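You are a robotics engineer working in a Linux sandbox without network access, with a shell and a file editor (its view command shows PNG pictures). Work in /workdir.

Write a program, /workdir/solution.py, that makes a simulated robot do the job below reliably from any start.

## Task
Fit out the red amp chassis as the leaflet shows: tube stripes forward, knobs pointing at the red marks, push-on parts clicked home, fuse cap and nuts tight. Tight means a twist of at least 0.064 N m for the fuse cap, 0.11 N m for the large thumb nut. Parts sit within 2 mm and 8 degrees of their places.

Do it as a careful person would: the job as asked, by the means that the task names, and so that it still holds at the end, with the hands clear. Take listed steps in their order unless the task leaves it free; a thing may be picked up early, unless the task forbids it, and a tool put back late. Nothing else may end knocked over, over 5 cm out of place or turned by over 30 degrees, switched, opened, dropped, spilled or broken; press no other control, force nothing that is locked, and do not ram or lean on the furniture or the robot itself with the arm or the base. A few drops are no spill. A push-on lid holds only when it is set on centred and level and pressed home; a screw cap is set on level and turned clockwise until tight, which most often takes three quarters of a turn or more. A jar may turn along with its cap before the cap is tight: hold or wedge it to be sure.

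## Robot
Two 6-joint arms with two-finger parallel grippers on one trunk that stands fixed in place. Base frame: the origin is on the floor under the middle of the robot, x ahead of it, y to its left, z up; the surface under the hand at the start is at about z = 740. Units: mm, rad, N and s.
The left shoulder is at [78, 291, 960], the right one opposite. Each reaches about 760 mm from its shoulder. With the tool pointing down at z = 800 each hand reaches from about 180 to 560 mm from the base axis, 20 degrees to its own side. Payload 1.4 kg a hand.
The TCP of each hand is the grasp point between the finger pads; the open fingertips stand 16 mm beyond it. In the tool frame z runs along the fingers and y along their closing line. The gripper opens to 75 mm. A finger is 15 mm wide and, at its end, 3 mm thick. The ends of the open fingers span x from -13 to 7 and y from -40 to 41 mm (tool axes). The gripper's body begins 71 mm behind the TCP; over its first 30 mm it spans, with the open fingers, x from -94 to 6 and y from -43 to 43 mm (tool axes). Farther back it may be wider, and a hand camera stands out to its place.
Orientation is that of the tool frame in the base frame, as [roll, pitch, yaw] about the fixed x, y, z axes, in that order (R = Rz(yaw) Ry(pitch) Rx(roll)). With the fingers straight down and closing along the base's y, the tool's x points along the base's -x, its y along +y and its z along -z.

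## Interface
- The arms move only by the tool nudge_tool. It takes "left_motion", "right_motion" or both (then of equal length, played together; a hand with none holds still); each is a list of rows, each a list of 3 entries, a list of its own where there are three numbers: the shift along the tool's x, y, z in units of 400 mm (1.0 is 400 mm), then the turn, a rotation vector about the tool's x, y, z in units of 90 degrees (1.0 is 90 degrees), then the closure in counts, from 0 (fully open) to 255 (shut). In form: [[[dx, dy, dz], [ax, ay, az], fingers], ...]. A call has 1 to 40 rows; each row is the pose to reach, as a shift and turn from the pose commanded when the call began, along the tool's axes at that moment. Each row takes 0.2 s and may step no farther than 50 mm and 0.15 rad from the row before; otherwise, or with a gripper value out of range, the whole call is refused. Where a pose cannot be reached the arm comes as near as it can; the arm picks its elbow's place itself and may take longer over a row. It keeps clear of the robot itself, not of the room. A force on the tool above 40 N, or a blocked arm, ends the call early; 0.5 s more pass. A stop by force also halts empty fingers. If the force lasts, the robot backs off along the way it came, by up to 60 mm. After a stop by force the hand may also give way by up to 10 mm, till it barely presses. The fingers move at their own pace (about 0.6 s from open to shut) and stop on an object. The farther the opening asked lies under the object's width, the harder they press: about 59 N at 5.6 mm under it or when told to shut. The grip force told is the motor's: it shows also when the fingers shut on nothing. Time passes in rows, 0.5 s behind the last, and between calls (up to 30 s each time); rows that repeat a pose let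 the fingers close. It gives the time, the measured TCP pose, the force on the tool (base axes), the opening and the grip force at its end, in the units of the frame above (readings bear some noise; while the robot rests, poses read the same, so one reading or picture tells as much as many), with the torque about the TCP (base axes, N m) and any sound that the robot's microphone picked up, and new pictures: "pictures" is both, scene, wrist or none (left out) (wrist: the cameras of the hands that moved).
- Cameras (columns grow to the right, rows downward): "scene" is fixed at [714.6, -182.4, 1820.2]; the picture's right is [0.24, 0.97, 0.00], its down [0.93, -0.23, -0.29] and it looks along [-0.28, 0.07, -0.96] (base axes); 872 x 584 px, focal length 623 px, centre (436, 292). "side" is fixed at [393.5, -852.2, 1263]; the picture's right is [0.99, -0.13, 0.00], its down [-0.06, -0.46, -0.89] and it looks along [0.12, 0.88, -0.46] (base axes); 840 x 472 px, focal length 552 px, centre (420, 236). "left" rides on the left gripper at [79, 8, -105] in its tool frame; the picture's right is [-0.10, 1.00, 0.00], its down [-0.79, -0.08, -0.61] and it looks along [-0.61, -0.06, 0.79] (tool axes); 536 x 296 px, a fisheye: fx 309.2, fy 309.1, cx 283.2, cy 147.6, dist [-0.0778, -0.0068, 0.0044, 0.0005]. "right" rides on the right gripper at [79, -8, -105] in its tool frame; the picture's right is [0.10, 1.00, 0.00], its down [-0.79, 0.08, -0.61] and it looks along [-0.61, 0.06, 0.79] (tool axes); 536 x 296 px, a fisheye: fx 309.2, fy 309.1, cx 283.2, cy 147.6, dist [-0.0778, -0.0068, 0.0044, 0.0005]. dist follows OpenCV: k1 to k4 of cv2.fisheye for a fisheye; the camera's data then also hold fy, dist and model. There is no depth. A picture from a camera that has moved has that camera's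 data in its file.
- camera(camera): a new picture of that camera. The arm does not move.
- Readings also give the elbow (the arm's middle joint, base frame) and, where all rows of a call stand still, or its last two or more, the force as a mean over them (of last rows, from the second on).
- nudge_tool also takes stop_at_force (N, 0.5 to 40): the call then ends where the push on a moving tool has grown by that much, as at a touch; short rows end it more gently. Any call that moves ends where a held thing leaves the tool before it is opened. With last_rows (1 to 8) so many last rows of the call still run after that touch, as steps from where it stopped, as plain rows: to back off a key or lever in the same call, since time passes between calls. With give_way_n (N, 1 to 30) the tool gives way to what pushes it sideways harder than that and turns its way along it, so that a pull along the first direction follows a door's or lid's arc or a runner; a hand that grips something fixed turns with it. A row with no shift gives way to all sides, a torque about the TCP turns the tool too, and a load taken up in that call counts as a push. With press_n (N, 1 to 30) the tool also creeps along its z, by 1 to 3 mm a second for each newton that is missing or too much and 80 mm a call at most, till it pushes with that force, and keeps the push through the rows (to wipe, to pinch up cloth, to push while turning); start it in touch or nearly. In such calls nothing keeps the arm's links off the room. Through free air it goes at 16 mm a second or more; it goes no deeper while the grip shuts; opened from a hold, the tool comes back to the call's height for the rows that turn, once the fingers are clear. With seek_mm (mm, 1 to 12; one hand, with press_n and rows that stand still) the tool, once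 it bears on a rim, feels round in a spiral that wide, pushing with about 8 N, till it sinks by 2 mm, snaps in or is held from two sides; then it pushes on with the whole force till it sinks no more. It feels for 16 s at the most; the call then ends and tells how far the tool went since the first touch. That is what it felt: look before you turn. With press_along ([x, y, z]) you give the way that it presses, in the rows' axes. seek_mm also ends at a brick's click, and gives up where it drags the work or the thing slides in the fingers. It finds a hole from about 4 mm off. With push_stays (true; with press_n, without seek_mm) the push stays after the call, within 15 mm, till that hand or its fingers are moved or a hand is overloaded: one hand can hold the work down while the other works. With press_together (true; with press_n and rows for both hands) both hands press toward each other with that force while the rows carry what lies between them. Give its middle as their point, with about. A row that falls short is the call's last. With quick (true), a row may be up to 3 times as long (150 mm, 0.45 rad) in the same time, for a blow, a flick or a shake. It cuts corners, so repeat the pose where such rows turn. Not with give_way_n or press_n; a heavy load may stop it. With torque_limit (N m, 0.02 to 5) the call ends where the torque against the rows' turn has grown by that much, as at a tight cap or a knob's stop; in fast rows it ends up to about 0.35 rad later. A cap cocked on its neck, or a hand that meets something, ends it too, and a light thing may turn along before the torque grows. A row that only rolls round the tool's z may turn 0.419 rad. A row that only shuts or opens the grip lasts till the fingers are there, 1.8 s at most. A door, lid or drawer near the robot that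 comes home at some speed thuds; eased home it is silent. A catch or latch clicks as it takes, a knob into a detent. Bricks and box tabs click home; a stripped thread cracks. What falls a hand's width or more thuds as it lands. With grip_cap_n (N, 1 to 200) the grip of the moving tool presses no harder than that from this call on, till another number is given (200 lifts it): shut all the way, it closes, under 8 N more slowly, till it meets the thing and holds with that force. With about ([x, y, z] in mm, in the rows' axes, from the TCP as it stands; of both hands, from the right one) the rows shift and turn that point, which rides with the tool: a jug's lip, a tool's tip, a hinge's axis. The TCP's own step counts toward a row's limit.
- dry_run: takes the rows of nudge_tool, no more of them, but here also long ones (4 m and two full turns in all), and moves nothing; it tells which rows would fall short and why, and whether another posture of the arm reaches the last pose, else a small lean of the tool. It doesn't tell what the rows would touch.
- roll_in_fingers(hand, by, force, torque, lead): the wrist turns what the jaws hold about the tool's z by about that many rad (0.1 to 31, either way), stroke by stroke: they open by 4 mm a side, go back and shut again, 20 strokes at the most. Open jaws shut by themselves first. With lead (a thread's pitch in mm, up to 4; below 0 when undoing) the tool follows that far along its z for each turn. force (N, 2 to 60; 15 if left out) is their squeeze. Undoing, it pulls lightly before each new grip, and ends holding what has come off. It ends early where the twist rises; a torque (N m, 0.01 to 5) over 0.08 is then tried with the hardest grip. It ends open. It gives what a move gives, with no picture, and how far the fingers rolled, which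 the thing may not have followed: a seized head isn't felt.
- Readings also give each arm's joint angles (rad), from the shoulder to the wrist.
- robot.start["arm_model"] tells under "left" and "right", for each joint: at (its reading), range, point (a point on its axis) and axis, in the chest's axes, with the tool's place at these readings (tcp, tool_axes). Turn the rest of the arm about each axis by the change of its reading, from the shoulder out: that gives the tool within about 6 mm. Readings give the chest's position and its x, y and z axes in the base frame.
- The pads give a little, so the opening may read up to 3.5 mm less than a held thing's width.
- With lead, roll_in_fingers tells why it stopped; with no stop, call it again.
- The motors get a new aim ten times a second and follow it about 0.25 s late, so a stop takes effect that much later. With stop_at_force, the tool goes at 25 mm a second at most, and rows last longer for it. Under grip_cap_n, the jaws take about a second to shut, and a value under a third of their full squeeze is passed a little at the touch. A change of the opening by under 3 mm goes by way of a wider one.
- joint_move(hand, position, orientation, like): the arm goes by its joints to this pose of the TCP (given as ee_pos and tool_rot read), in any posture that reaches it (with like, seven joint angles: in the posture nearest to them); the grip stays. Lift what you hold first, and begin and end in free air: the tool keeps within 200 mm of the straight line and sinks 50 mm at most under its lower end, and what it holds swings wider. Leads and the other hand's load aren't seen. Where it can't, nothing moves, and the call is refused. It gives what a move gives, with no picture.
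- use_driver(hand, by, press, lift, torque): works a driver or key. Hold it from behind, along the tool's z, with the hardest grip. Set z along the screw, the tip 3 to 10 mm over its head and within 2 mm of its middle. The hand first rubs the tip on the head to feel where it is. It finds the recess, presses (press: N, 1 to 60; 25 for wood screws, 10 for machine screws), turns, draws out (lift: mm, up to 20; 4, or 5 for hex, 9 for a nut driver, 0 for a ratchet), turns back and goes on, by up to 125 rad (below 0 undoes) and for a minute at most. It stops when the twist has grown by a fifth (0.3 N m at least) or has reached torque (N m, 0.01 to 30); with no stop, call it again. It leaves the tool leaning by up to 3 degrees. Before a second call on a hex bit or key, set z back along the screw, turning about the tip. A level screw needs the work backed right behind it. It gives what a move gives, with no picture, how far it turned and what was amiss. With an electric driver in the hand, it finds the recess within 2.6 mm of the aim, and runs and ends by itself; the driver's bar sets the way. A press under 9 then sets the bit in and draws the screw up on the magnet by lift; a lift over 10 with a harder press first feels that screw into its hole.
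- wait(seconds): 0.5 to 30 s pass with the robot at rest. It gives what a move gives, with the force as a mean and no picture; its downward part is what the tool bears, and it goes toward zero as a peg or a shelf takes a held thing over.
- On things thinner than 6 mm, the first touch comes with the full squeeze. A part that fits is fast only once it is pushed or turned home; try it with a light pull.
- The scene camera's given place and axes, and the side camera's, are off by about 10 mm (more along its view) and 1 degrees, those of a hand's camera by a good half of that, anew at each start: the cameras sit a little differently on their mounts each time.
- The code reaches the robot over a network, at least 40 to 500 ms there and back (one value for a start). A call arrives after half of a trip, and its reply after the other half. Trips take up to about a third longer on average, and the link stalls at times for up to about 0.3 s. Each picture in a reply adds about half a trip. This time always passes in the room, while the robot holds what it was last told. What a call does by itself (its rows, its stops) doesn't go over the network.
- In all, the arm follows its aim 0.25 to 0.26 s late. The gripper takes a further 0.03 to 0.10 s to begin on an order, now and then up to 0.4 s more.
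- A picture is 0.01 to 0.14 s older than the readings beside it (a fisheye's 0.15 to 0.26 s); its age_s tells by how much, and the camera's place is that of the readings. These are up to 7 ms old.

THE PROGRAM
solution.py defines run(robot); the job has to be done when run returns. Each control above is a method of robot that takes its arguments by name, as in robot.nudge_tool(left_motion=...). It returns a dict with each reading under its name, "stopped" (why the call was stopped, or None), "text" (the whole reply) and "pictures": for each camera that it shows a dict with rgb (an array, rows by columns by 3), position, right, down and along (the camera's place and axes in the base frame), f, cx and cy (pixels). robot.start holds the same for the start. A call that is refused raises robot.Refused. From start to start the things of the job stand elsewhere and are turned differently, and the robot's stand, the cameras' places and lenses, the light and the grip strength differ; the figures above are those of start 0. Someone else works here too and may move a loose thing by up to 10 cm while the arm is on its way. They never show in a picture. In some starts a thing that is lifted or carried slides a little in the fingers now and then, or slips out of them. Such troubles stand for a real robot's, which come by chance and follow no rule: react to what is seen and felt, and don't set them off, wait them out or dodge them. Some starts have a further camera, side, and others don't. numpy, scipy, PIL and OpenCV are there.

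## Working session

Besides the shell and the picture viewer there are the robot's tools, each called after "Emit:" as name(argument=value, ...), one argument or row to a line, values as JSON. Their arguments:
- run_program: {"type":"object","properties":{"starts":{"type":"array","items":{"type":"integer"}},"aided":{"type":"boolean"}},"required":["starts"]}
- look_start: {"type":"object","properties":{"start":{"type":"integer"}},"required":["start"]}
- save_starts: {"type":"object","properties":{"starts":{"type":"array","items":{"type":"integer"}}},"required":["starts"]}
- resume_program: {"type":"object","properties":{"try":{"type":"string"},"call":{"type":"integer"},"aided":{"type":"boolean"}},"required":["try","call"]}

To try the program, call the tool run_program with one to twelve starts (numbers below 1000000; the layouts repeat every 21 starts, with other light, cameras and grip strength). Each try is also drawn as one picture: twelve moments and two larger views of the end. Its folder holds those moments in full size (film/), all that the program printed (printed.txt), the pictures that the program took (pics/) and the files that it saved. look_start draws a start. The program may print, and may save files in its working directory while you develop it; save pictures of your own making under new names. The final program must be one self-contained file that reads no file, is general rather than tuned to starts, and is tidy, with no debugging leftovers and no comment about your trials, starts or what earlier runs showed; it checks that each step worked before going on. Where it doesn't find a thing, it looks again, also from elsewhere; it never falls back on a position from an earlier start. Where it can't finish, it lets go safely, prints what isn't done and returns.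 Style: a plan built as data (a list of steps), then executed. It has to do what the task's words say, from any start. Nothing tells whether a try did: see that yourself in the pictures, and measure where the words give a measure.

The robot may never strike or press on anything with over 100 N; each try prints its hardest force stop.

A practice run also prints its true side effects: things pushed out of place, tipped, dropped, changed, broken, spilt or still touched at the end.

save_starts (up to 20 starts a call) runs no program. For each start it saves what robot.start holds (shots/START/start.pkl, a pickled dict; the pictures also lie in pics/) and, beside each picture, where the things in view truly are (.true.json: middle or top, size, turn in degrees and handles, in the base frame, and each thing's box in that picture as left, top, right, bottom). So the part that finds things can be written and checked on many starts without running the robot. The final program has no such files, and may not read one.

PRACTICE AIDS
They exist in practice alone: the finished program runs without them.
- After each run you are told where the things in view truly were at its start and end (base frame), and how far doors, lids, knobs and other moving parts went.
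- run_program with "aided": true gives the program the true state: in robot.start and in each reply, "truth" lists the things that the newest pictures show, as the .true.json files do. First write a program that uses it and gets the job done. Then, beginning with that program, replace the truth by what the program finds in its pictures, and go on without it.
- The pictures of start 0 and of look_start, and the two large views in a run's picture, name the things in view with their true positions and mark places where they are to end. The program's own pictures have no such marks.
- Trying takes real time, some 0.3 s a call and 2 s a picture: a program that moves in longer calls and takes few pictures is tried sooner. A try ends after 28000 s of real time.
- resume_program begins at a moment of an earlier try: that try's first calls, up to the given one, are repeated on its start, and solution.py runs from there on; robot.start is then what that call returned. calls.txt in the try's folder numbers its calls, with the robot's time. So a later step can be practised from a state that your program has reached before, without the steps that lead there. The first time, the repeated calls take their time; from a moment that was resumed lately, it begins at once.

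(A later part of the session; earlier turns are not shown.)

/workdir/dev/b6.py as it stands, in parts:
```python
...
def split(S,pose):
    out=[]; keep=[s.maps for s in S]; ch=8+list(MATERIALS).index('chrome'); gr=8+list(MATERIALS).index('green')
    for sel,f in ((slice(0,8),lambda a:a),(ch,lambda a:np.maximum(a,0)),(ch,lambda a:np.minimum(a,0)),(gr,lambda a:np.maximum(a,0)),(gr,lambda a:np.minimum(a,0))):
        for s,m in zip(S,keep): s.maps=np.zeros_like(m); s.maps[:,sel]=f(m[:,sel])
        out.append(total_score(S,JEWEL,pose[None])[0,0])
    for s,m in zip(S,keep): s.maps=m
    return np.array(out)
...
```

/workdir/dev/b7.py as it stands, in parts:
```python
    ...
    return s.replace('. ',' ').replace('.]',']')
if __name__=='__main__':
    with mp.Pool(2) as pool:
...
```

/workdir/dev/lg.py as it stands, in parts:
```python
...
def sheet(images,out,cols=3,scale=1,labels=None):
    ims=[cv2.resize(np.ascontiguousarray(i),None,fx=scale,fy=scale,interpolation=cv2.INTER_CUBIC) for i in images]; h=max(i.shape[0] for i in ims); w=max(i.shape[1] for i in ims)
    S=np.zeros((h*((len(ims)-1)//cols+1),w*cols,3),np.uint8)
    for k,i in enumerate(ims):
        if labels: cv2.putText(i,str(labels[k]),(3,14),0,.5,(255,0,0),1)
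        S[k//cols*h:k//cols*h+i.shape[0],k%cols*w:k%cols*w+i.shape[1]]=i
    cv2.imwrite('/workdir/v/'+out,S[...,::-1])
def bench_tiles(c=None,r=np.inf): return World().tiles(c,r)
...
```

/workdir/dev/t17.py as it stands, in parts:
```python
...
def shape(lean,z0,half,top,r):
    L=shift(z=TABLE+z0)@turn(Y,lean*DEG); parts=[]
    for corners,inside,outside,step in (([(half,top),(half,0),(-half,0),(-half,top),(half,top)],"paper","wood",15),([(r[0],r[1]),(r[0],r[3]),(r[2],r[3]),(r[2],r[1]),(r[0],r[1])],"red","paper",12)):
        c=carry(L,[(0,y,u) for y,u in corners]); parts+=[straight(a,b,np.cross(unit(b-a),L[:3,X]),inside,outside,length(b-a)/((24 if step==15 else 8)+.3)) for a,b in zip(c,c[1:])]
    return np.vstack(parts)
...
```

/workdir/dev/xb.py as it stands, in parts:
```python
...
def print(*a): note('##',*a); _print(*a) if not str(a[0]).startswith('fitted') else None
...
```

Emit:
run_program(
  starts=[1000,1001,1002,1003,1004,1005,1006,1007],
  aided=false,
)

```text
start 1000: the program ran to its end; ended at 3156 s after 1179 calls; force stops 0; side effects: none; picture: runs/031_start1000/film.png
truly, at the start (base frame, mm): amp chassis middle [460.0, 95.0, 841.0], turned -90.0 degrees; ceramic fuse middle [435.0, -140.0, 765.0], turned -90.0 degrees; tube guard middle [293.0, 95.0, 766.0], turned -90.0 degrees; small preamp tube middle [490.0, 330.0, 780.0], turned -90.0 degrees; tube shield middle [556.0, 363.0, 782.0], turned 24.0 degrees; small preamp tube middle [508.0, 415.0, 777.0], turned -150.0 degrees; tube shield middle [610.0, 179.0, 773.0], turned -161.0 degrees; black power tube middle [643.0, -162.0, 755.0], turned -167.0 degrees; black power tube middle [498.0, -292.0, 760.0], turned 174.0 degrees; brown rectifier tube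 middle [372.0, -366.0, 758.0], turned -130.0 degrees; pointer knob middle [217.0, 276.0, 749.0], turned 138.0 degrees; pointer knob middle [322.0, 332.0, 759.0], turned 161.0 degrees; pointer knob middle [272.0, 366.0, 759.0], turned -14.0 degrees; green pilot jewel middle [260.0, -189.0, 758.0], turned 101.0 degrees; fuse cap middle [342.0, -115.0, 760.0], turned -132.0 degrees; large thumb nut middle [294.0, -126.0, 754.0], turned 27.0 degrees
truly, at the end (base frame, mm): amp chassis middle [460.0, 95.0, 841.0], turned -90.0 degrees; tube guard middle [450.0, 44.0, 920.0], turned -90.0 degrees; small preamp tube middle [450.0, 233.0, 838.0], turned -86.0 degrees; tube shield middle [450.0, 185.0, 839.0], turned -158.0 degrees; small preamp tube middle [450.0, 185.0, 838.0], turned -90.0 degrees; tube shield middle [450.0, 233.0, 839.0], turned -79.0 degrees; black power tube middle [450.0, 49.0, 849.0], turned -92.0 degrees; black power tube middle [450.0, 103.0, 849.0], turned -90.0 degrees; brown rectifier tube middle [450.0, -8.0, 859.0], turned -91.0 degrees; pointer knob middle [394.0, 205.0, 817.0], turned -88.0 degrees; pointer knob middle [394.0, 145.0, 817.0], turned -91.0 degrees; pointer knob middle [394.0, 85.0, 817.0], turned -90.0 degrees; green pilot jewel middle [392.0, 20.0, 817.0], turned -91.0 degrees; fuse cap middle [392.0, -40.0, 829.0], turned -107.0 degrees; large thumb nut middle [450.0, -57.0, 931.0], turned 36.0 degrees; large thumb nut middle [450.0, 145.0, 931.0], turned 31.0 degrees
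first power tube: stopped in row 7 (right hand): the held thing left the tool; the commanded pose is now the measured one
fuse: it is no longer where it was
fuse: no way to take the fuse
fuse: no way to take the fuse
fuse: no way to take the fuse
fuse: no way to take the fuse
fuse: no way to take the fuse
fuse: it is no longer where it was
Not done: nothing

start 1001: the program ran to its end; ended at 3191 s after 1396 calls; force stops 0; side effects: none; picture: runs/031_start1001/film.png
truly, at the start (base frame, mm): amp chassis middle [560.0, 95.0, 841.0], turned -90.0 degrees; ceramic fuse middle [535.0, -140.0, 765.0], turned -90.0 degrees; tube guard middle [393.0, 95.0, 766.0], turned -90.0 degrees; small preamp tube middle [619.0, 324.0, 777.0], turned -98.0 degrees; tube shield middle [436.0, 267.0, 782.0], turned 92.0 degrees; small preamp tube middle [601.0, 493.0, 768.0], turned 144.0 degrees; tube shield middle [408.0, 487.0, 773.0], turned -96.0 degrees; black power tube middle [701.0, -129.0, 755.0], turned -83.0 degrees; black power tube middle [610.0, -215.0, 794.0], turned -90.0 degrees; brown rectifier tube middle [421.0, -194.0, 767.0], turned 22.0 degrees; pointer knob middle [384.0, 280.0, 759.0], turned -119.0 degrees; pointer knob middle [473.0, 362.0, 759.0], turned 65.0 degrees; pointer knob middle [490.0, 449.0, 759.0], turned -105.0 degrees; green pilot jewel middle [665.0, -206.0, 758.0], turned -27.0 degrees; fuse cap middle [471.0, -100.0, 760.0], turned 118.0 degrees; large thumb nut middle [384.0, -48.0, 754.0], turned -88.0 degrees
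truly, at the end (base frame, mm): amp chassis middle [560.0, 95.0, 841.0], turned -90.0 degrees; ceramic fuse middle [492.0, -40.0, 821.0], turned -108.0 degrees; tube guard middle [550.0, 43.0, 920.0], turned -90.0 degrees; small preamp tube middle [550.0, 233.0, 838.0], turned -90.0 degrees; tube shield middle [550.0, 233.0, 839.0], turned 87.0 degrees; small preamp tube middle [550.0, 185.0, 838.0], turned -91.0 degrees; tube shield middle [550.0, 185.0, 839.0], turned -95.0 degrees; black power tube middle [550.0, 49.0, 849.0], turned -91.0 degrees; black power tube middle [550.0, 103.0, 849.0], turned -90.0 degrees; brown rectifier tube middle [550.0, -8.0, 859.0], turned -89.0 degrees; pointer knob middle [494.0, 85.0, 817.0], turned -90.0 degrees; pointer knob middle [494.0, 145.0, 817.0], turned -91.0 degrees; pointer knob middle [494.0, 205.0, 817.0], turned -92.0 degrees; green pilot jewel middle [492.0, 20.0, 817.0], turned 3.0 degrees; fuse cap middle [492.0, -40.0, 829.0], turned 116.0 degrees; large thumb nut middle [550.0, -57.0, 931.0], turned -151.0 degrees
fuse: it is no longer where it was
first thumb nut: it does not find its way in
first thumb nut: it did not come up in the fingers
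first thumb nut: it did not come up in the fingers
first thumb nut: it did not come up in the fingers
first thumb nut: it did not come up in the fingers
first thumb nut: it did not come up in the fingers
first thumb nut: it did not come up in the fingers
first thumb nut: it did not come up in the fingers
first thumb nut: it did not come up in the fingers
first thumb nut: it did not come up in the fingers
first thumb nut: it did not come up in the fingers
first thumb nut: it did not come up in the fingers
first thumb nut: it did not come up in the fingers
first thumb nut: it did not come up in the fingers
first thumb nut: it did not come up in the fingers
first thumb nut: it did not come up in the fingers
first thumb nut: it did not come up in the fingers
first thumb nut: it did not come up in the fingers
first thumb nut: it did not come up in the fingers
first thumb nut: it did not come up in the fingers
first thumb nut: it did not come up in the fingers
first thumb nut: it did not come up in the fingers
first thumb nut: it did not come up in the fingers
first thumb nut: it did not come up in the fingers
first thumb nut: it did not come up in the fingers
first thumb nut: it did not come up in the fingers
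first thumb nut: it did not come up in the fingers
first thumb nut: it did not come up in the fingers
first thumb nut: it did not come up in the fingers
first thumb nut: it did not come up in the fingers
Not done: nothing

start 1002: the program ran to its end; ended at 2371 s after 927 calls; force stops 0; side effects: none; picture: runs/031_start1002/film.png
truly, at the start (base frame, mm): amp chassis middle [510.0, -5.0, 841.0], turned -90.0 degrees; ceramic fuse middle [485.0, -240.0, 765.0], turned -90.0 degrees; tube guard middle [343.0, -5.0, 766.0], turned -90.0 degrees; small preamp tube middle [517.0, 221.0, 777.0], turned 89.0 degrees; tube shield middle [462.0, 397.0, 773.0], turned -15.0 degrees; small preamp tube middle [512.0, 314.0, 777.0], turned -130.0 degrees; tube shield middle [341.0, 393.0, 754.0], turned -23.0 degrees; black power tube middle [599.0, -251.0, 792.0], turned -22.0 degrees; black power tube middle [560.0, -315.0, 794.0], turned -90.0 degrees; brown rectifier tube middle [460.0, -240.0, 767.0], turned 19.0 degrees; pointer knob middle [382.0, 173.0, 759.0], turned -11.0 degrees; pointer knob middle [282.0, 213.0, 750.0], turned -156.0 degrees; pointer knob middle [312.0, 303.0, 759.0], turned -148.0 degrees; green pilot jewel middle [429.0, -385.0, 749.0], turned 155.0 degrees; fuse cap middle [419.0, -219.0, 760.0], turned 65.0 degrees; large thumb nut middle [280.0, -215.0, 745.0], turned 124.0 degrees
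truly, at the end (base frame, mm): amp chassis middle [510.0, -5.0, 841.0], turned -90.0 degrees; ceramic fuse middle [442.0, -140.0, 821.0], turned 29.0 degrees; tube guard middle [500.0, -55.0, 920.0], turned -90.0 degrees; small preamp tube middle [500.0, 133.0, 838.0], turned -90.0 degrees; tube shield middle [500.0, 85.0, 839.0], turned 92.0 degrees; small preamp tube middle [500.0, 85.0, 838.0], turned -89.0 degrees; tube shield middle [500.0, 133.0, 839.0], turned -5.0 degrees; black power tube middle [500.0, -51.0, 849.0], turned -89.0 degrees; black power tube middle [500.0, 3.0, 849.0], turned -89.0 degrees; brown rectifier tube middle [500.0, -108.0, 859.0], turned -90.0 degrees; pointer knob middle [444.0, -15.0, 817.0], turned -90.0 degrees; pointer knob middle [444.0, 105.0, 817.0], turned -90.0 degrees; pointer knob middle [444.0, 45.0, 817.0], turned -90.0 degrees; green pilot jewel middle [442.0, -80.0, 817.0], turned 177.0 degrees; fuse cap middle [442.0, -140.0, 829.0], turned 48.0 degrees; large thumb nut middle [500.0, -157.0, 931.0], turned 113.0 degrees
second thumb nut: the arm falls short
Not done: nothing

start 1003: the program ran to its end; ended at 2381 s after 1074 calls; force stops 0; side effects: none; picture: runs/031_start1003/film.png
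truly, at the start (base frame, mm): amp chassis middle [510.0, 45.0, 841.0], turned -90.0 degrees; ceramic fuse middle [485.0, -190.0, 765.0], turned -90.0 degrees; tube guard middle [343.0, 45.0, 766.0], turned -90.0 degrees; small preamp tube middle [525.0, 383.0, 777.0], turned 29.0 degrees; tube shield middle [465.0, 389.0, 782.0], turned 159.0 degrees; small preamp tube middle [568.0, 431.0, 768.0], turned 176.0 degrees; tube shield middle [658.0, 349.0, 754.0], turned -82.0 degrees; black power tube middle [652.0, -151.0, 783.0], turned -59.0 degrees; black power tube middle [653.0, -242.0, 783.0], turned -114.0 degrees; brown rectifier tube middle [519.0, -333.0, 761.0], turned 20.0 degrees; pointer knob middle [316.0, 252.0, 759.0], turned 133.0 degrees; pointer knob middle [324.0, 348.0, 759.0], turned 134.0 degrees; pointer knob middle [285.0, 409.0, 750.0], turned 22.0 degrees; green pilot jewel middle [303.0, -273.0, 758.0], turned 133.0 degrees; fuse cap middle [453.0, -153.0, 760.0], turned 172.0 degrees; large thumb nut middle [366.0, -142.0, 754.0], turned 72.0 degrees
truly, at the end (base frame, mm): amp chassis middle [510.0, 45.0, 841.0], turned -90.0 degrees; tube guard middle [499.0, -7.0, 920.0], turned -90.0 degrees; small preamp tube middle [500.0, 135.0, 838.0], turned -87.0 degrees; tube shield middle [500.0, 135.0, 839.0], turned 157.0 degrees; small preamp tube middle [500.0, 183.0, 838.0], turned -89.0 degrees; tube shield middle [500.0, 183.0, 839.0], turned 29.0 degrees; black power tube middle [500.0, -1.0, 849.0], turned -90.0 degrees; black power tube middle [500.0, 53.0, 849.0], turned -94.0 degrees; brown rectifier tube middle [500.0, -58.0, 859.0], turned -90.0 degrees; pointer knob middle [444.0, 95.0, 817.0], turned -90.0 degrees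; pointer knob middle [444.0, 35.0, 817.0], turned -89.0 degrees; pointer knob middle [444.0, 155.0, 817.0], turned -89.0 degrees; green pilot jewel middle [442.0, -30.0, 817.0], turned 167.0 degrees; fuse cap middle [442.0, -90.0, 829.0], turned 169.0 degrees; large thumb nut middle [500.0, -107.0, 931.0], turned 41.0 degrees; large thumb nut middle [500.0, 95.0, 931.0], turned 118.0 degrees
first power tube: something has popped loose
first power tube: something has popped loose
first power tube: something has popped loose
first power tube: it does not sit as the leaflet shows
Not done: nothing

start 1004: the program ran to its end; ended at 2241 s after 1026 calls; force stops 0; side effects: none; picture: runs/031_start1004/film.png
truly, at the start (base frame, mm): amp chassis middle [460.0, 95.0, 841.0], turned -90.0 degrees; ceramic fuse middle [435.0, -140.0, 765.0], turned -90.0 degrees; tube guard middle [293.0, 95.0, 766.0], turned -90.0 degrees; small preamp tube middle [499.0, 304.0, 777.0], turned -19.0 degrees; tube shield middle [276.0, 243.0, 782.0], turned -165.0 degrees; small preamp tube middle [504.0, 416.0, 777.0], turned -20.0 degrees; tube shield middle [414.0, 452.0, 782.0], turned -2.0 degrees; black power tube middle [598.0, -195.0, 783.0], turned 129.0 degrees; black power tube middle [472.0, -296.0, 755.0], turned 131.0 degrees; brown rectifier tube middle [439.0, -282.0, 792.0], turned -28.0 degrees; pointer knob middle [407.0, 293.0, 759.0], turned -101.0 degrees; pointer knob middle [216.0, 325.0, 749.0], turned 34.0 degrees; pointer knob middle [264.0, 394.0, 759.0], turned -100.0 degrees; green pilot jewel middle [401.0, -105.0, 758.0], turned 60.0 degrees; fuse cap middle [382.0, -159.0, 760.0], turned 118.0 degrees; large thumb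 nut middle [356.0, -104.0, 754.0], turned -120.0 degrees
truly, at the end (base frame, mm): amp chassis middle [460.0, 95.0, 841.0], turned -90.0 degrees; ceramic fuse middle [392.0, -40.0, 821.0], turned 9.0 degrees; tube guard middle [449.0, 43.0, 920.0], turned -90.0 degrees; small preamp tube middle [450.0, 233.0, 838.0], turned -93.0 degrees; tube shield middle [450.0, 185.0, 839.0], turned -172.0 degrees; small preamp tube middle [450.0, 185.0, 838.0], turned -90.0 degrees; tube shield middle [450.0, 233.0, 839.0], turned -1.0 degrees; black power tube middle [450.0, 103.0, 849.0], turned -92.0 degrees; black power tube middle [450.0, 49.0, 849.0], turned -91.0 degrees; brown rectifier tube middle [450.0, -8.0, 859.0], turned -87.0 degrees; pointer knob middle [394.0, 145.0, 817.0], turned -91.0 degrees; pointer knob middle [394.0, 205.0, 817.0], turned -92.0 degrees; pointer knob middle [394.0, 85.0, 817.0], turned -88.0 degrees; green pilot jewel middle [392.0, 20.0, 817.0], turned -116.0 degrees; fuse cap middle [392.0, -40.0, 829.0], turned 134.0 degrees; large thumb nut middle [450.0, 145.0, 931.0], turned -41.0 degrees
second preamp tube: it is no longer where it was
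Not done: nothing

start 1005: the program ran to its end; ended at 1728 s after 798 calls; force stops 0; side effects: none; picture: runs/031_start1005/film.png
truly, at the start (base frame, mm): amp chassis middle [510.0, -105.0, 841.0], turned -90.0 degrees; ceramic fuse middle [485.0, -340.0, 765.0], turned -90.0 degrees; tube guard middle [343.0, -105.0, 766.0], turned -90.0 degrees; small preamp tube middle [559.0, 162.0, 777.0], turned -18.0 degrees; tube shield middle [364.0, 48.0, 782.0], turned -92.0 degrees; small preamp tube middle [512.0, 247.0, 777.0], turned -135.0 degrees; tube shield middle [504.0, 185.0, 782.0], turned 116.0 degrees; black power tube middle [560.0, -340.0, 794.0], turned -90.0 degrees; black power tube middle [572.0, -448.0, 792.0], turned -79.0 degrees; brown rectifier tube middle [509.0, -464.0, 767.0], turned -98.0 degrees; pointer knob middle [372.0, 111.0, 759.0], turned -102.0 degrees; pointer knob middle [422.0, 164.0, 759.0], turned 120.0 degrees; pointer knob middle [322.0, 299.0, 750.0], turned -24.0 degrees; green pilot jewel middle [338.0, -400.0, 758.0], turned -35.0 degrees; fuse cap middle [444.0, -352.0, 760.0], turned 92.0 degrees; large thumb nut middle [323.0, -248.0, 754.0], turned 2.0 degrees
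truly, at the end (base frame, mm): amp chassis middle [510.0, -105.0, 841.0], turned -90.0 degrees; tube guard middle [500.0, -155.0, 920.0], turned -90.0 degrees; small preamp tube middle [500.0, 33.0, 838.0], turned -89.0 degrees; tube shield middle [500.0, 33.0, 839.0], turned -93.0 degrees; small preamp tube middle [500.0, -15.0, 838.0], turned -90.0 degrees; tube shield middle [500.0, -15.0, 839.0], turned 123.0 degrees; black power tube middle [500.0, -151.0, 849.0], turned -85.0 degrees; black power tube middle [500.0, -97.0, 849.0], turned -89.0 degrees; brown rectifier tube middle [500.0, -208.0, 859.0], turned -92.0 degrees; pointer knob middle [444.0, -115.0, 817.0], turned -90.0 degrees; pointer knob middle [444.0, -55.0, 817.0], turned -91.0 degrees; pointer knob middle [444.0, 5.0, 817.0], turned -88.0 degrees; green pilot jewel middle [442.0, -180.0, 817.0], turned -17.0 degrees; fuse cap middle [442.0, -240.0, 829.0], turned 90.0 degrees; large thumb nut middle [500.0, -257.0, 931.0], turned -91.0 degrees; large thumb nut middle [500.0, -55.0, 931.0], turned -115.0 degrees
second power tube: it does not sit as the leaflet shows
Not done: nothing

start 1006: the program ran to its end; ended at 2113 s after 1004 calls; force stops 0; side effects: none; picture: runs/031_start1006/film.png
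truly, at the start (base frame, mm): amp chassis middle [560.0, -5.0, 841.0], turned -90.0 degrees; ceramic fuse middle [535.0, -240.0, 765.0], turned -90.0 degrees; tube guard middle [393.0, -5.0, 766.0], turned -90.0 degrees; small preamp tube middle [563.0, 275.0, 777.0], turned 48.0 degrees; tube shield middle [713.0, 256.0, 754.0], turned 2.0 degrees; small preamp tube middle [609.0, 352.0, 777.0], turned -28.0 degrees; tube shield middle [333.0, 6.0, 773.0], turned -45.0 degrees; black power tube middle [652.0, -209.0, 792.0], turned 18.0 degrees; black power tube middle [610.0, -315.0, 794.0], turned -90.0 degrees; brown rectifier tube middle [513.0, -341.0, 768.0], turned -124.0 degrees; pointer knob middle [383.0, 194.0, 759.0], turned -175.0 degrees; pointer knob middle [472.0, 218.0, 759.0], turned -53.0 degrees; pointer knob middle [356.0, 290.0, 759.0], turned -121.0 degrees; green pilot jewel middle [439.0, -179.0, 758.0], turned -146.0 degrees; fuse cap middle [486.0, -245.0, 760.0], turned -163.0 degrees; large thumb nut middle [330.0, -189.0, 745.0], turned 41.0 degrees
truly, at the end (base frame, mm): amp chassis middle [560.0, -5.0, 841.0], turned -90.0 degrees; ceramic fuse middle [492.0, -140.0, 821.0], turned 101.0 degrees; tube guard middle [550.0, -56.0, 920.0], turned -90.0 degrees; small preamp tube middle [550.0, 133.0, 838.0], turned -92.0 degrees; tube shield middle [550.0, 133.0, 839.0], turned 15.0 degrees; small preamp tube middle [550.0, 85.0, 838.0], turned -90.0 degrees; tube shield middle [550.0, 85.0, 839.0], turned -64.0 degrees; black power tube middle [550.0, 3.0, 849.0], turned -91.0 degrees; black power tube middle [550.0, -51.0, 849.0], turned -90.0 degrees; brown rectifier tube middle [550.0, -108.0, 859.0], turned -89.0 degrees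; pointer knob middle [494.0, 105.0, 817.0], turned -91.0 degrees; pointer knob middle [494.0, 45.0, 817.0], turned -91.0 degrees; pointer knob middle [494.0, -15.0, 817.0], turned -91.0 degrees; green pilot jewel middle [492.0, -80.0, 817.0], turned 90.0 degrees; fuse cap middle [492.0, -140.0, 829.0], turned -174.0 degrees; large thumb nut middle [550.0, -157.0, 931.0], turned 53.0 degrees
second thumb nut: it is no longer where it was
Not done: nothing

start 1007: the program ran to its end; ended at 2720 s after 1124 calls; force stops 0; side effects: none; picture: runs/031_start1007/film.png
truly, at the start (base frame, mm): amp chassis middle [460.0, 45.0, 841.0], turned -90.0 degrees; ceramic fuse middle [435.0, -190.0, 765.0], turned -90.0 degrees; tube guard middle [293.0, 45.0, 766.0], turned -90.0 degrees; small preamp tube middle [516.0, 293.0, 777.0], turned 162.0 degrees; tube shield middle [388.0, 361.0, 782.0], turned 29.0 degrees; small preamp tube middle [528.0, 332.0, 777.0], turned -74.0 degrees; tube shield middle [469.0, 449.0, 773.0], turned 18.0 degrees; black power tube middle [555.0, -162.0, 792.0], turned 59.0 degrees; black power tube middle [510.0, -265.0, 794.0], turned -90.0 degrees; brown rectifier tube middle [407.0, -290.0, 767.0], turned 50.0 degrees; pointer knob middle [378.0, 275.0, 759.0], turned -14.0 degrees; pointer knob middle [332.0, 300.0, 759.0], turned -90.0 degrees; pointer knob middle [265.0, 342.0, 759.0], turned -178.0 degrees; green pilot jewel middle [605.0, -127.0, 749.0], turned -103.0 degrees; fuse cap middle [337.0, -232.0, 760.0], turned -4.0 degrees; large thumb nut middle [234.0, -145.0, 745.0], turned 47.0 degrees
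truly, at the end (base frame, mm): amp chassis middle [460.0, 45.0, 841.0], turned -90.0 degrees; ceramic fuse middle [393.0, -91.0, 821.0], turned -5.0 degrees; tube guard middle [450.0, -7.0, 920.0], turned -90.0 degrees; small preamp tube middle [450.0, 183.0, 838.0], turned -90.0 degrees; tube shield middle [450.0, 135.0, 839.0], turned 38.0 degrees; small preamp tube middle [450.0, 135.0, 838.0], turned -91.0 degrees; tube shield middle [450.0, 183.0, 839.0], turned 146.0 degrees; black power tube middle [450.0, -1.0, 849.0], turned -90.0 degrees; black power tube middle [450.0, 53.0, 849.0], turned -87.0 degrees; brown rectifier tube middle [450.0, -58.0, 859.0], turned -88.0 degrees; pointer knob middle [395.0, 35.0, 817.0], turned -90.0 degrees; pointer knob middle [395.0, 155.0, 817.0], turned -90.0 degrees; pointer knob middle [395.0, 95.0, 817.0], turned -89.0 degrees; green pilot jewel middle [392.0, -30.0, 817.0], turned 117.0 degrees; fuse cap middle [392.0, -90.0, 829.0], turned 101.0 degrees; large thumb nut middle [450.0, -107.0, 931.0], turned 70.0 degrees
rectifier: it does not sit as the leaflet shows
first power tube: it does not sit as the leaflet shows
Not done: nothing
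```

```bash
cd /workdir; ls runs/031_start1001; ls runs/031_start1001/pics | wc -l; ls runs/031_start1001/pics | tail -8; ls runs/031_start1001/film; tail -n 5 runs/031_start1001/calls.txt | cut -c1-250; python3 -c "
from PIL import Image; print(Image.open('runs/031_start1001/film.png').size)"
```

```text
calls.txt
film
film.png
pics
printed.txt
solution.py
418
954_left.json
954_left.png
966_left.json
966_left.png
980_left.json
980_left.png
994_left.json
994_left.png
00_0s.png
01_53s.png
02_163s.png
03_266s.png
04_511s.png
05_780s.png
06_1069s.png
07_1321s.png
08_1815s.png
09_2233s.png
10_2896s.png
11_3191s.png
1392 3180.8 s nudge_tool
1393 3181.8 s nudge_tool
1394 3183.1 s nudge_tool
1395 3184.7 s nudge_tool
1396 3190.8 s nudge_tool
(1280, 1000)
```

View /workdir/runs/031_start1001/film.png

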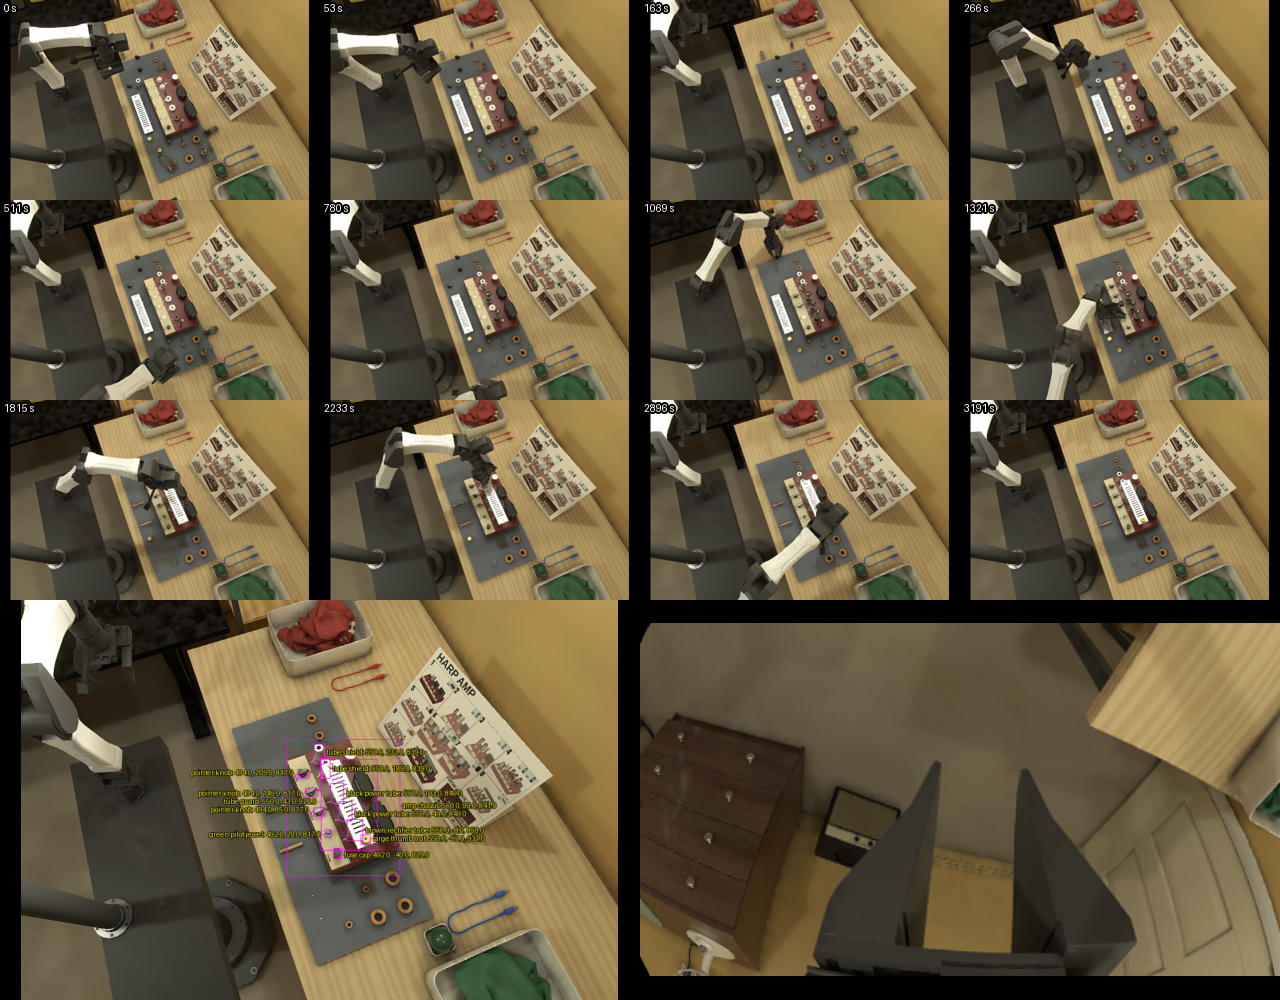

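```bash
cd /workdir && cat > dev/ends.py <<'E'
import sys,glob,os,re,cv2,numpy as np
def pics(d): return sorted(glob.glob(d+'/pics/*.png'),key=lambda f:int(os.path.basename(f).split('_')[0]))
def sheet(ims,labels,out,cols):
    h=max(i.shape[0] for i in ims); w=max(i.shape[1] for i in ims); S=np.zeros((h*((len(ims)-1)//cols+1),w*cols,3),np.uint8)
    for k,i in enumerate(ims):
        i=i.copy(); cv2.putText(i,str(labels[k]),(3,14),0,.5,(0,0,255),1); S[k//cols*h:k//cols*h+i.shape[0],k%cols*w:k%cols*w+i.shape[1]]=i
    cv2.imwrite('/workdir/v/'+out,S)
if __name__=='__main__':
    ims=[];L=[]
    for d in sorted(glob.glob('/workdir/runs/%s_start*'%sys.argv[1])):
        im=cv2.imread(sorted(glob.glob(d+'/film/*.png'))[-1]); big=cv2.imread(d+'/film.png')[600:,:640]
        m=(big[...,0]>200)&(big[...,2]>200)&(big[...,1]<70); ys,xs=np.nonzero(m); cx,cy=int(np.median(xs)),int(np.median(ys))
        P=np.pad(im,((80,80),(80,80),(0,0))); ims.append(cv2.resize(P[cy:cy+160,cx:cx+160],None,fx=2.5,fy=2.5,interpolation=cv2.INTER_CUBIC)); L.append(d[-4:])
    sheet(ims,L,'ends.png',4)
E
python3 dev/ends.py 031; cd dev; python3 - <<'E'
from ends import *
d='/workdir/runs/031_start1001'; T={int(l.split()[0]):float(l.split()[1]) for l in open(d+'/calls.txt') if l[0].isdigit()}
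P=[(os.path.basename(f)[:-4],T.get(int(os.path.basename(f).split('_')[0]),0),f) for f in pics(d)]
P=[p for p in P if p[1]>1640]
print(' '.join('%s@%d'%(p[0].replace('_left','L').replace('_right','R'),p[1]) for p in P))
E
```

```text
741L@1644 743L@1649 747L@1659 756L@1680 761L@1692 765L@1702 772L@1713 775L@1718 779R@1727 781R@1730 786L@1742 794L@1756 800L@1767 835L@1834 849L@1869 862L@1897 875L@1923 889L@1951 901L@1975 914L@2005 926L@2026 940L@2058 953L@2085 954L@2085 966L@2114 980L@2148 994L@2180 1006L@2205 1019L@2228 1032L@2259 1047L@2290 1061L@2322 1073L@2350 1085L@2380 1100L@2416 1113L@2439 1126L@2467 1140L@2493 1155L@2526 1169L@2554 1180L@2578 1193L@2605 1207L@2647 1208L@2649 1221L@2692 1230L@2719 1240L@2751 1243L@2762 1247L@2775 1255L@2802 1260L@2818 1342L@3036 1344L@3043 1350R@3059 1360R@3092 1366R@3109
```

View /workdir/v/ends.png

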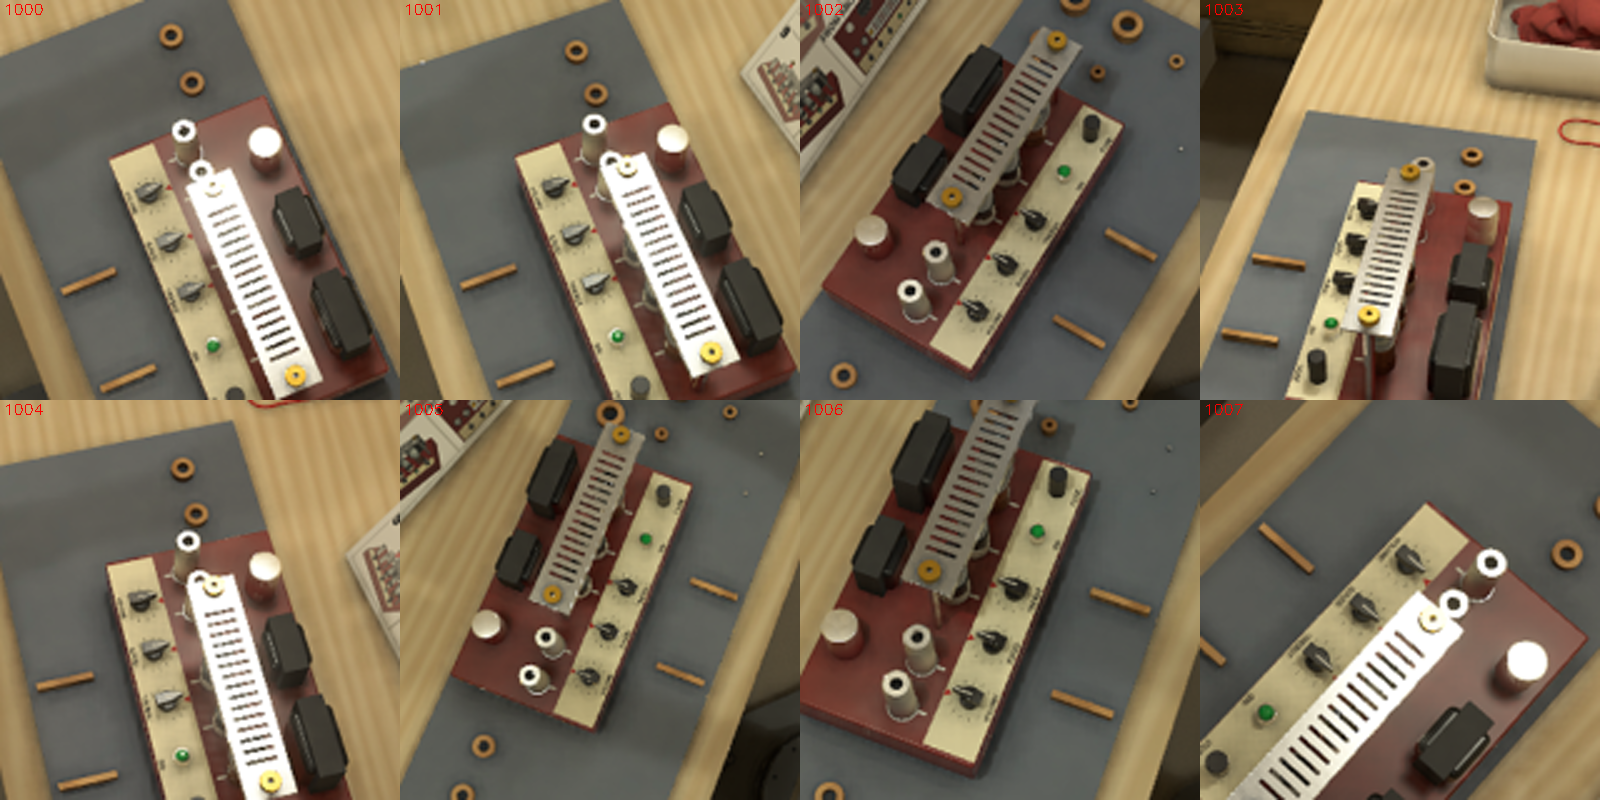

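```bash
cd /workdir/dev; python3 - <<'E'
from ends import *
d='/workdir/runs/031_start1001'
N=['775_left','794_left','800_left','835_left','1193_left','1208_left','1221_left','1230_left','1260_left']
sheet([cv2.imread(d+'/pics/%s.png'%n) for n in N],N,'n1.png',3)
d='/workdir/runs/031_start1000'; T={int(l.split()[0]):float(l.split()[1]) for l in open(d+'/calls.txt') if l[0].isdigit()}
P=[(os.path.basename(f)[:-4],T.get(int(os.path.basename(f).split('_')[0]),0),f) for f in pics(d)]
print(' '.join('%s@%d'%(p[0].replace('_left','L').replace('_right','R'),p[1]) for p in P if 1500<p[1]<2700))
E
sed -n '800,850p;1205,1222p;1258,1342p' ../runs/031_start1001/calls.txt | awk '{printf "%s:%s%s ",$1,$2,substr($4,1,1)}'
```

```text
608L@1503 617L@1519 620L@1523 622L@1529 625L@1537 630L@1548 639L@1575 649L@1596 652L@1604 657L@1613 669L@1642 677L@1659 680L@1668 685L@1678 696L@1701 702L@1728 705L@1742 718L@1795 721L@1803 723L@1809 725L@1815 730L@1835 733L@1841 735L@1847 737L@1859 740L@1869 742L@1877 744L@1883 746L@1888 749L@1898 751L@1908 753L@1911 755L@1919 759R@1928 762_scene@1937 764L@1942 766L@1947 768L@1952 770L@1955 772L@1959 774L@1963 776L@1967 778L@1971 780L@1976 783L@1990 785L@1994 788L@1998 791R@2006 793R@2013 795_scene@2018 797R@2025 799R@2030 801R@2035 803R@2063 805R@2070 807R@2073 813L@2088 816L@2101 818L@2104 819L@2105 821L@2111 824L@2117 827L@2123 828L@2125 830L@2129 832L@2131 834L@2137 836L@2139 838L@2148 840L@2154 842L@2165 845R@2171 847R@2176 849R@2182 851R@2185 853R@2196 855R@2201 857R@2205 859R@2209 861R@2211 863_scene@2215 865R@2217 867R@2221 871R@2231 879R@2258 884R@2270 888R@2280 897R@2299 900R@2307 907L@2321 919L@2364 922L@2373 939R@2428 941R@2431 946R@2450 955R@2474 960R@2486 964R@2495 1010L@2610 1012L@2618 1017L@2635 1028L@2678 1031L@2688
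800:1767.3c 801:1769.3n 802:1771.9n 803:1774.5n 804:1777.1n 805:1778.5n 806:1780.0n 807:1781.0n 808:1782.2n 809:1783.8n 810:1785.7n 811:1788.2n 812:1790.8n 813:1791.1c 814:1793.1n 815:1795.7n 816:1798.4n 817:1801.0n 818:1802.8n 819:1804.3n 820:1805.6n 821:1806.8n 822:1808.4n 823:1810.1n 824:1815.2n 825:1817.8n 826:1818.1c 827:1820.1n 828:1822.8n 829:1825.4n 830:1827.2n 831:1828.7n 832:1829.8n 833:1831.1n 834:1832.7n 835:1834.4n 836:1840.3n 837:1842.9n 838:1843.2c 839:1845.2n 840:1847.8n 841:1850.5n 842:1852.3n 843:1853.7n 844:1854.8n 845:1856.0n 846:1857.6n 847:1859.2n 848:1868.1n 849:1869.8n 850:1872.3n 1205:2640.8n 1206:2642.3n 1207:2647.2n 1208:2649.2n 1209:2654.0n 1210:2655.2n 1211:2660.0n 1212:2661.8n 1213:2666.6n 1214:2667.8n 1215:2672.7n 1216:2674.7n 1217:2679.6n 1218:2680.8n 1219:2685.7n 1220:2687.4n 1221:2692.3n 1222:2693.6n 1258:2812.0n 1259:2816.9n 1260:2818.9n 1261:2822.7n 1262:2823.8n 1263:2826.4n 1264:2828.4n 1265:2830.0n 1266:2831.0n 1267:2832.3n 1268:2833.9n 1269:2838.3n 1270:2839.5n 1271:2839.8c 1272:2844.8n 1273:2845.1c 1274:2854.3n 1275:2855.5n 1276:2862.3n 1277:2864.9n 1278:2867.6n 1279:2867.9c 1280:2870.1n 1281:2872.7n 1282:2875.3n 1283:2877.9n 1284:2879.7n 1285:2881.1n 1286:2885.8n 1287:2888.5n 1288:2891.1n 1289:2891.4c 1290:2892.8n 1291:2895.5n 1292:2898.1n 1293:2900.8n 1294:2901.2c 1295:2902.4n 1296:2904.8n 1297:2908.3n 1298:2909.6n 1299:2911.2n 1300:2912.5n 1301:2913.7n 1302:2917.5n 1303:2919.3n 1304:2925.2n 1305:2926.8n 1306:2930.7n 1307:2932.4n 1308:2937.0n 1309:2938.2n 1310:2942.1n 1311:2944.1n 1312:2949.0n 1313:2950.2n 1314:2954.0n 1315:2955.8n 1316:2960.2n 1317:2962.2n 1318:2966.1n 1319:2968.3n 1320:2972.2n 1321:2973.5n 1322:2977.3n 1323:2979.2n 1324:2983.2n 1325:2984.7n 1326:2988.5n 1327:2990.3n 1328:2994.9n 1329:2996.2n 1330:3000.0n 1331:3001.8n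 1332:3007.2n 1333:3008.4n 1334:3012.3n 1335:3014.1n 1336:3019.1n 1337:3020.3n 1338:3024.1n 1339:3025.9n 1340:3031.0n 1341:3032.3n 1342:3036.1n 
```

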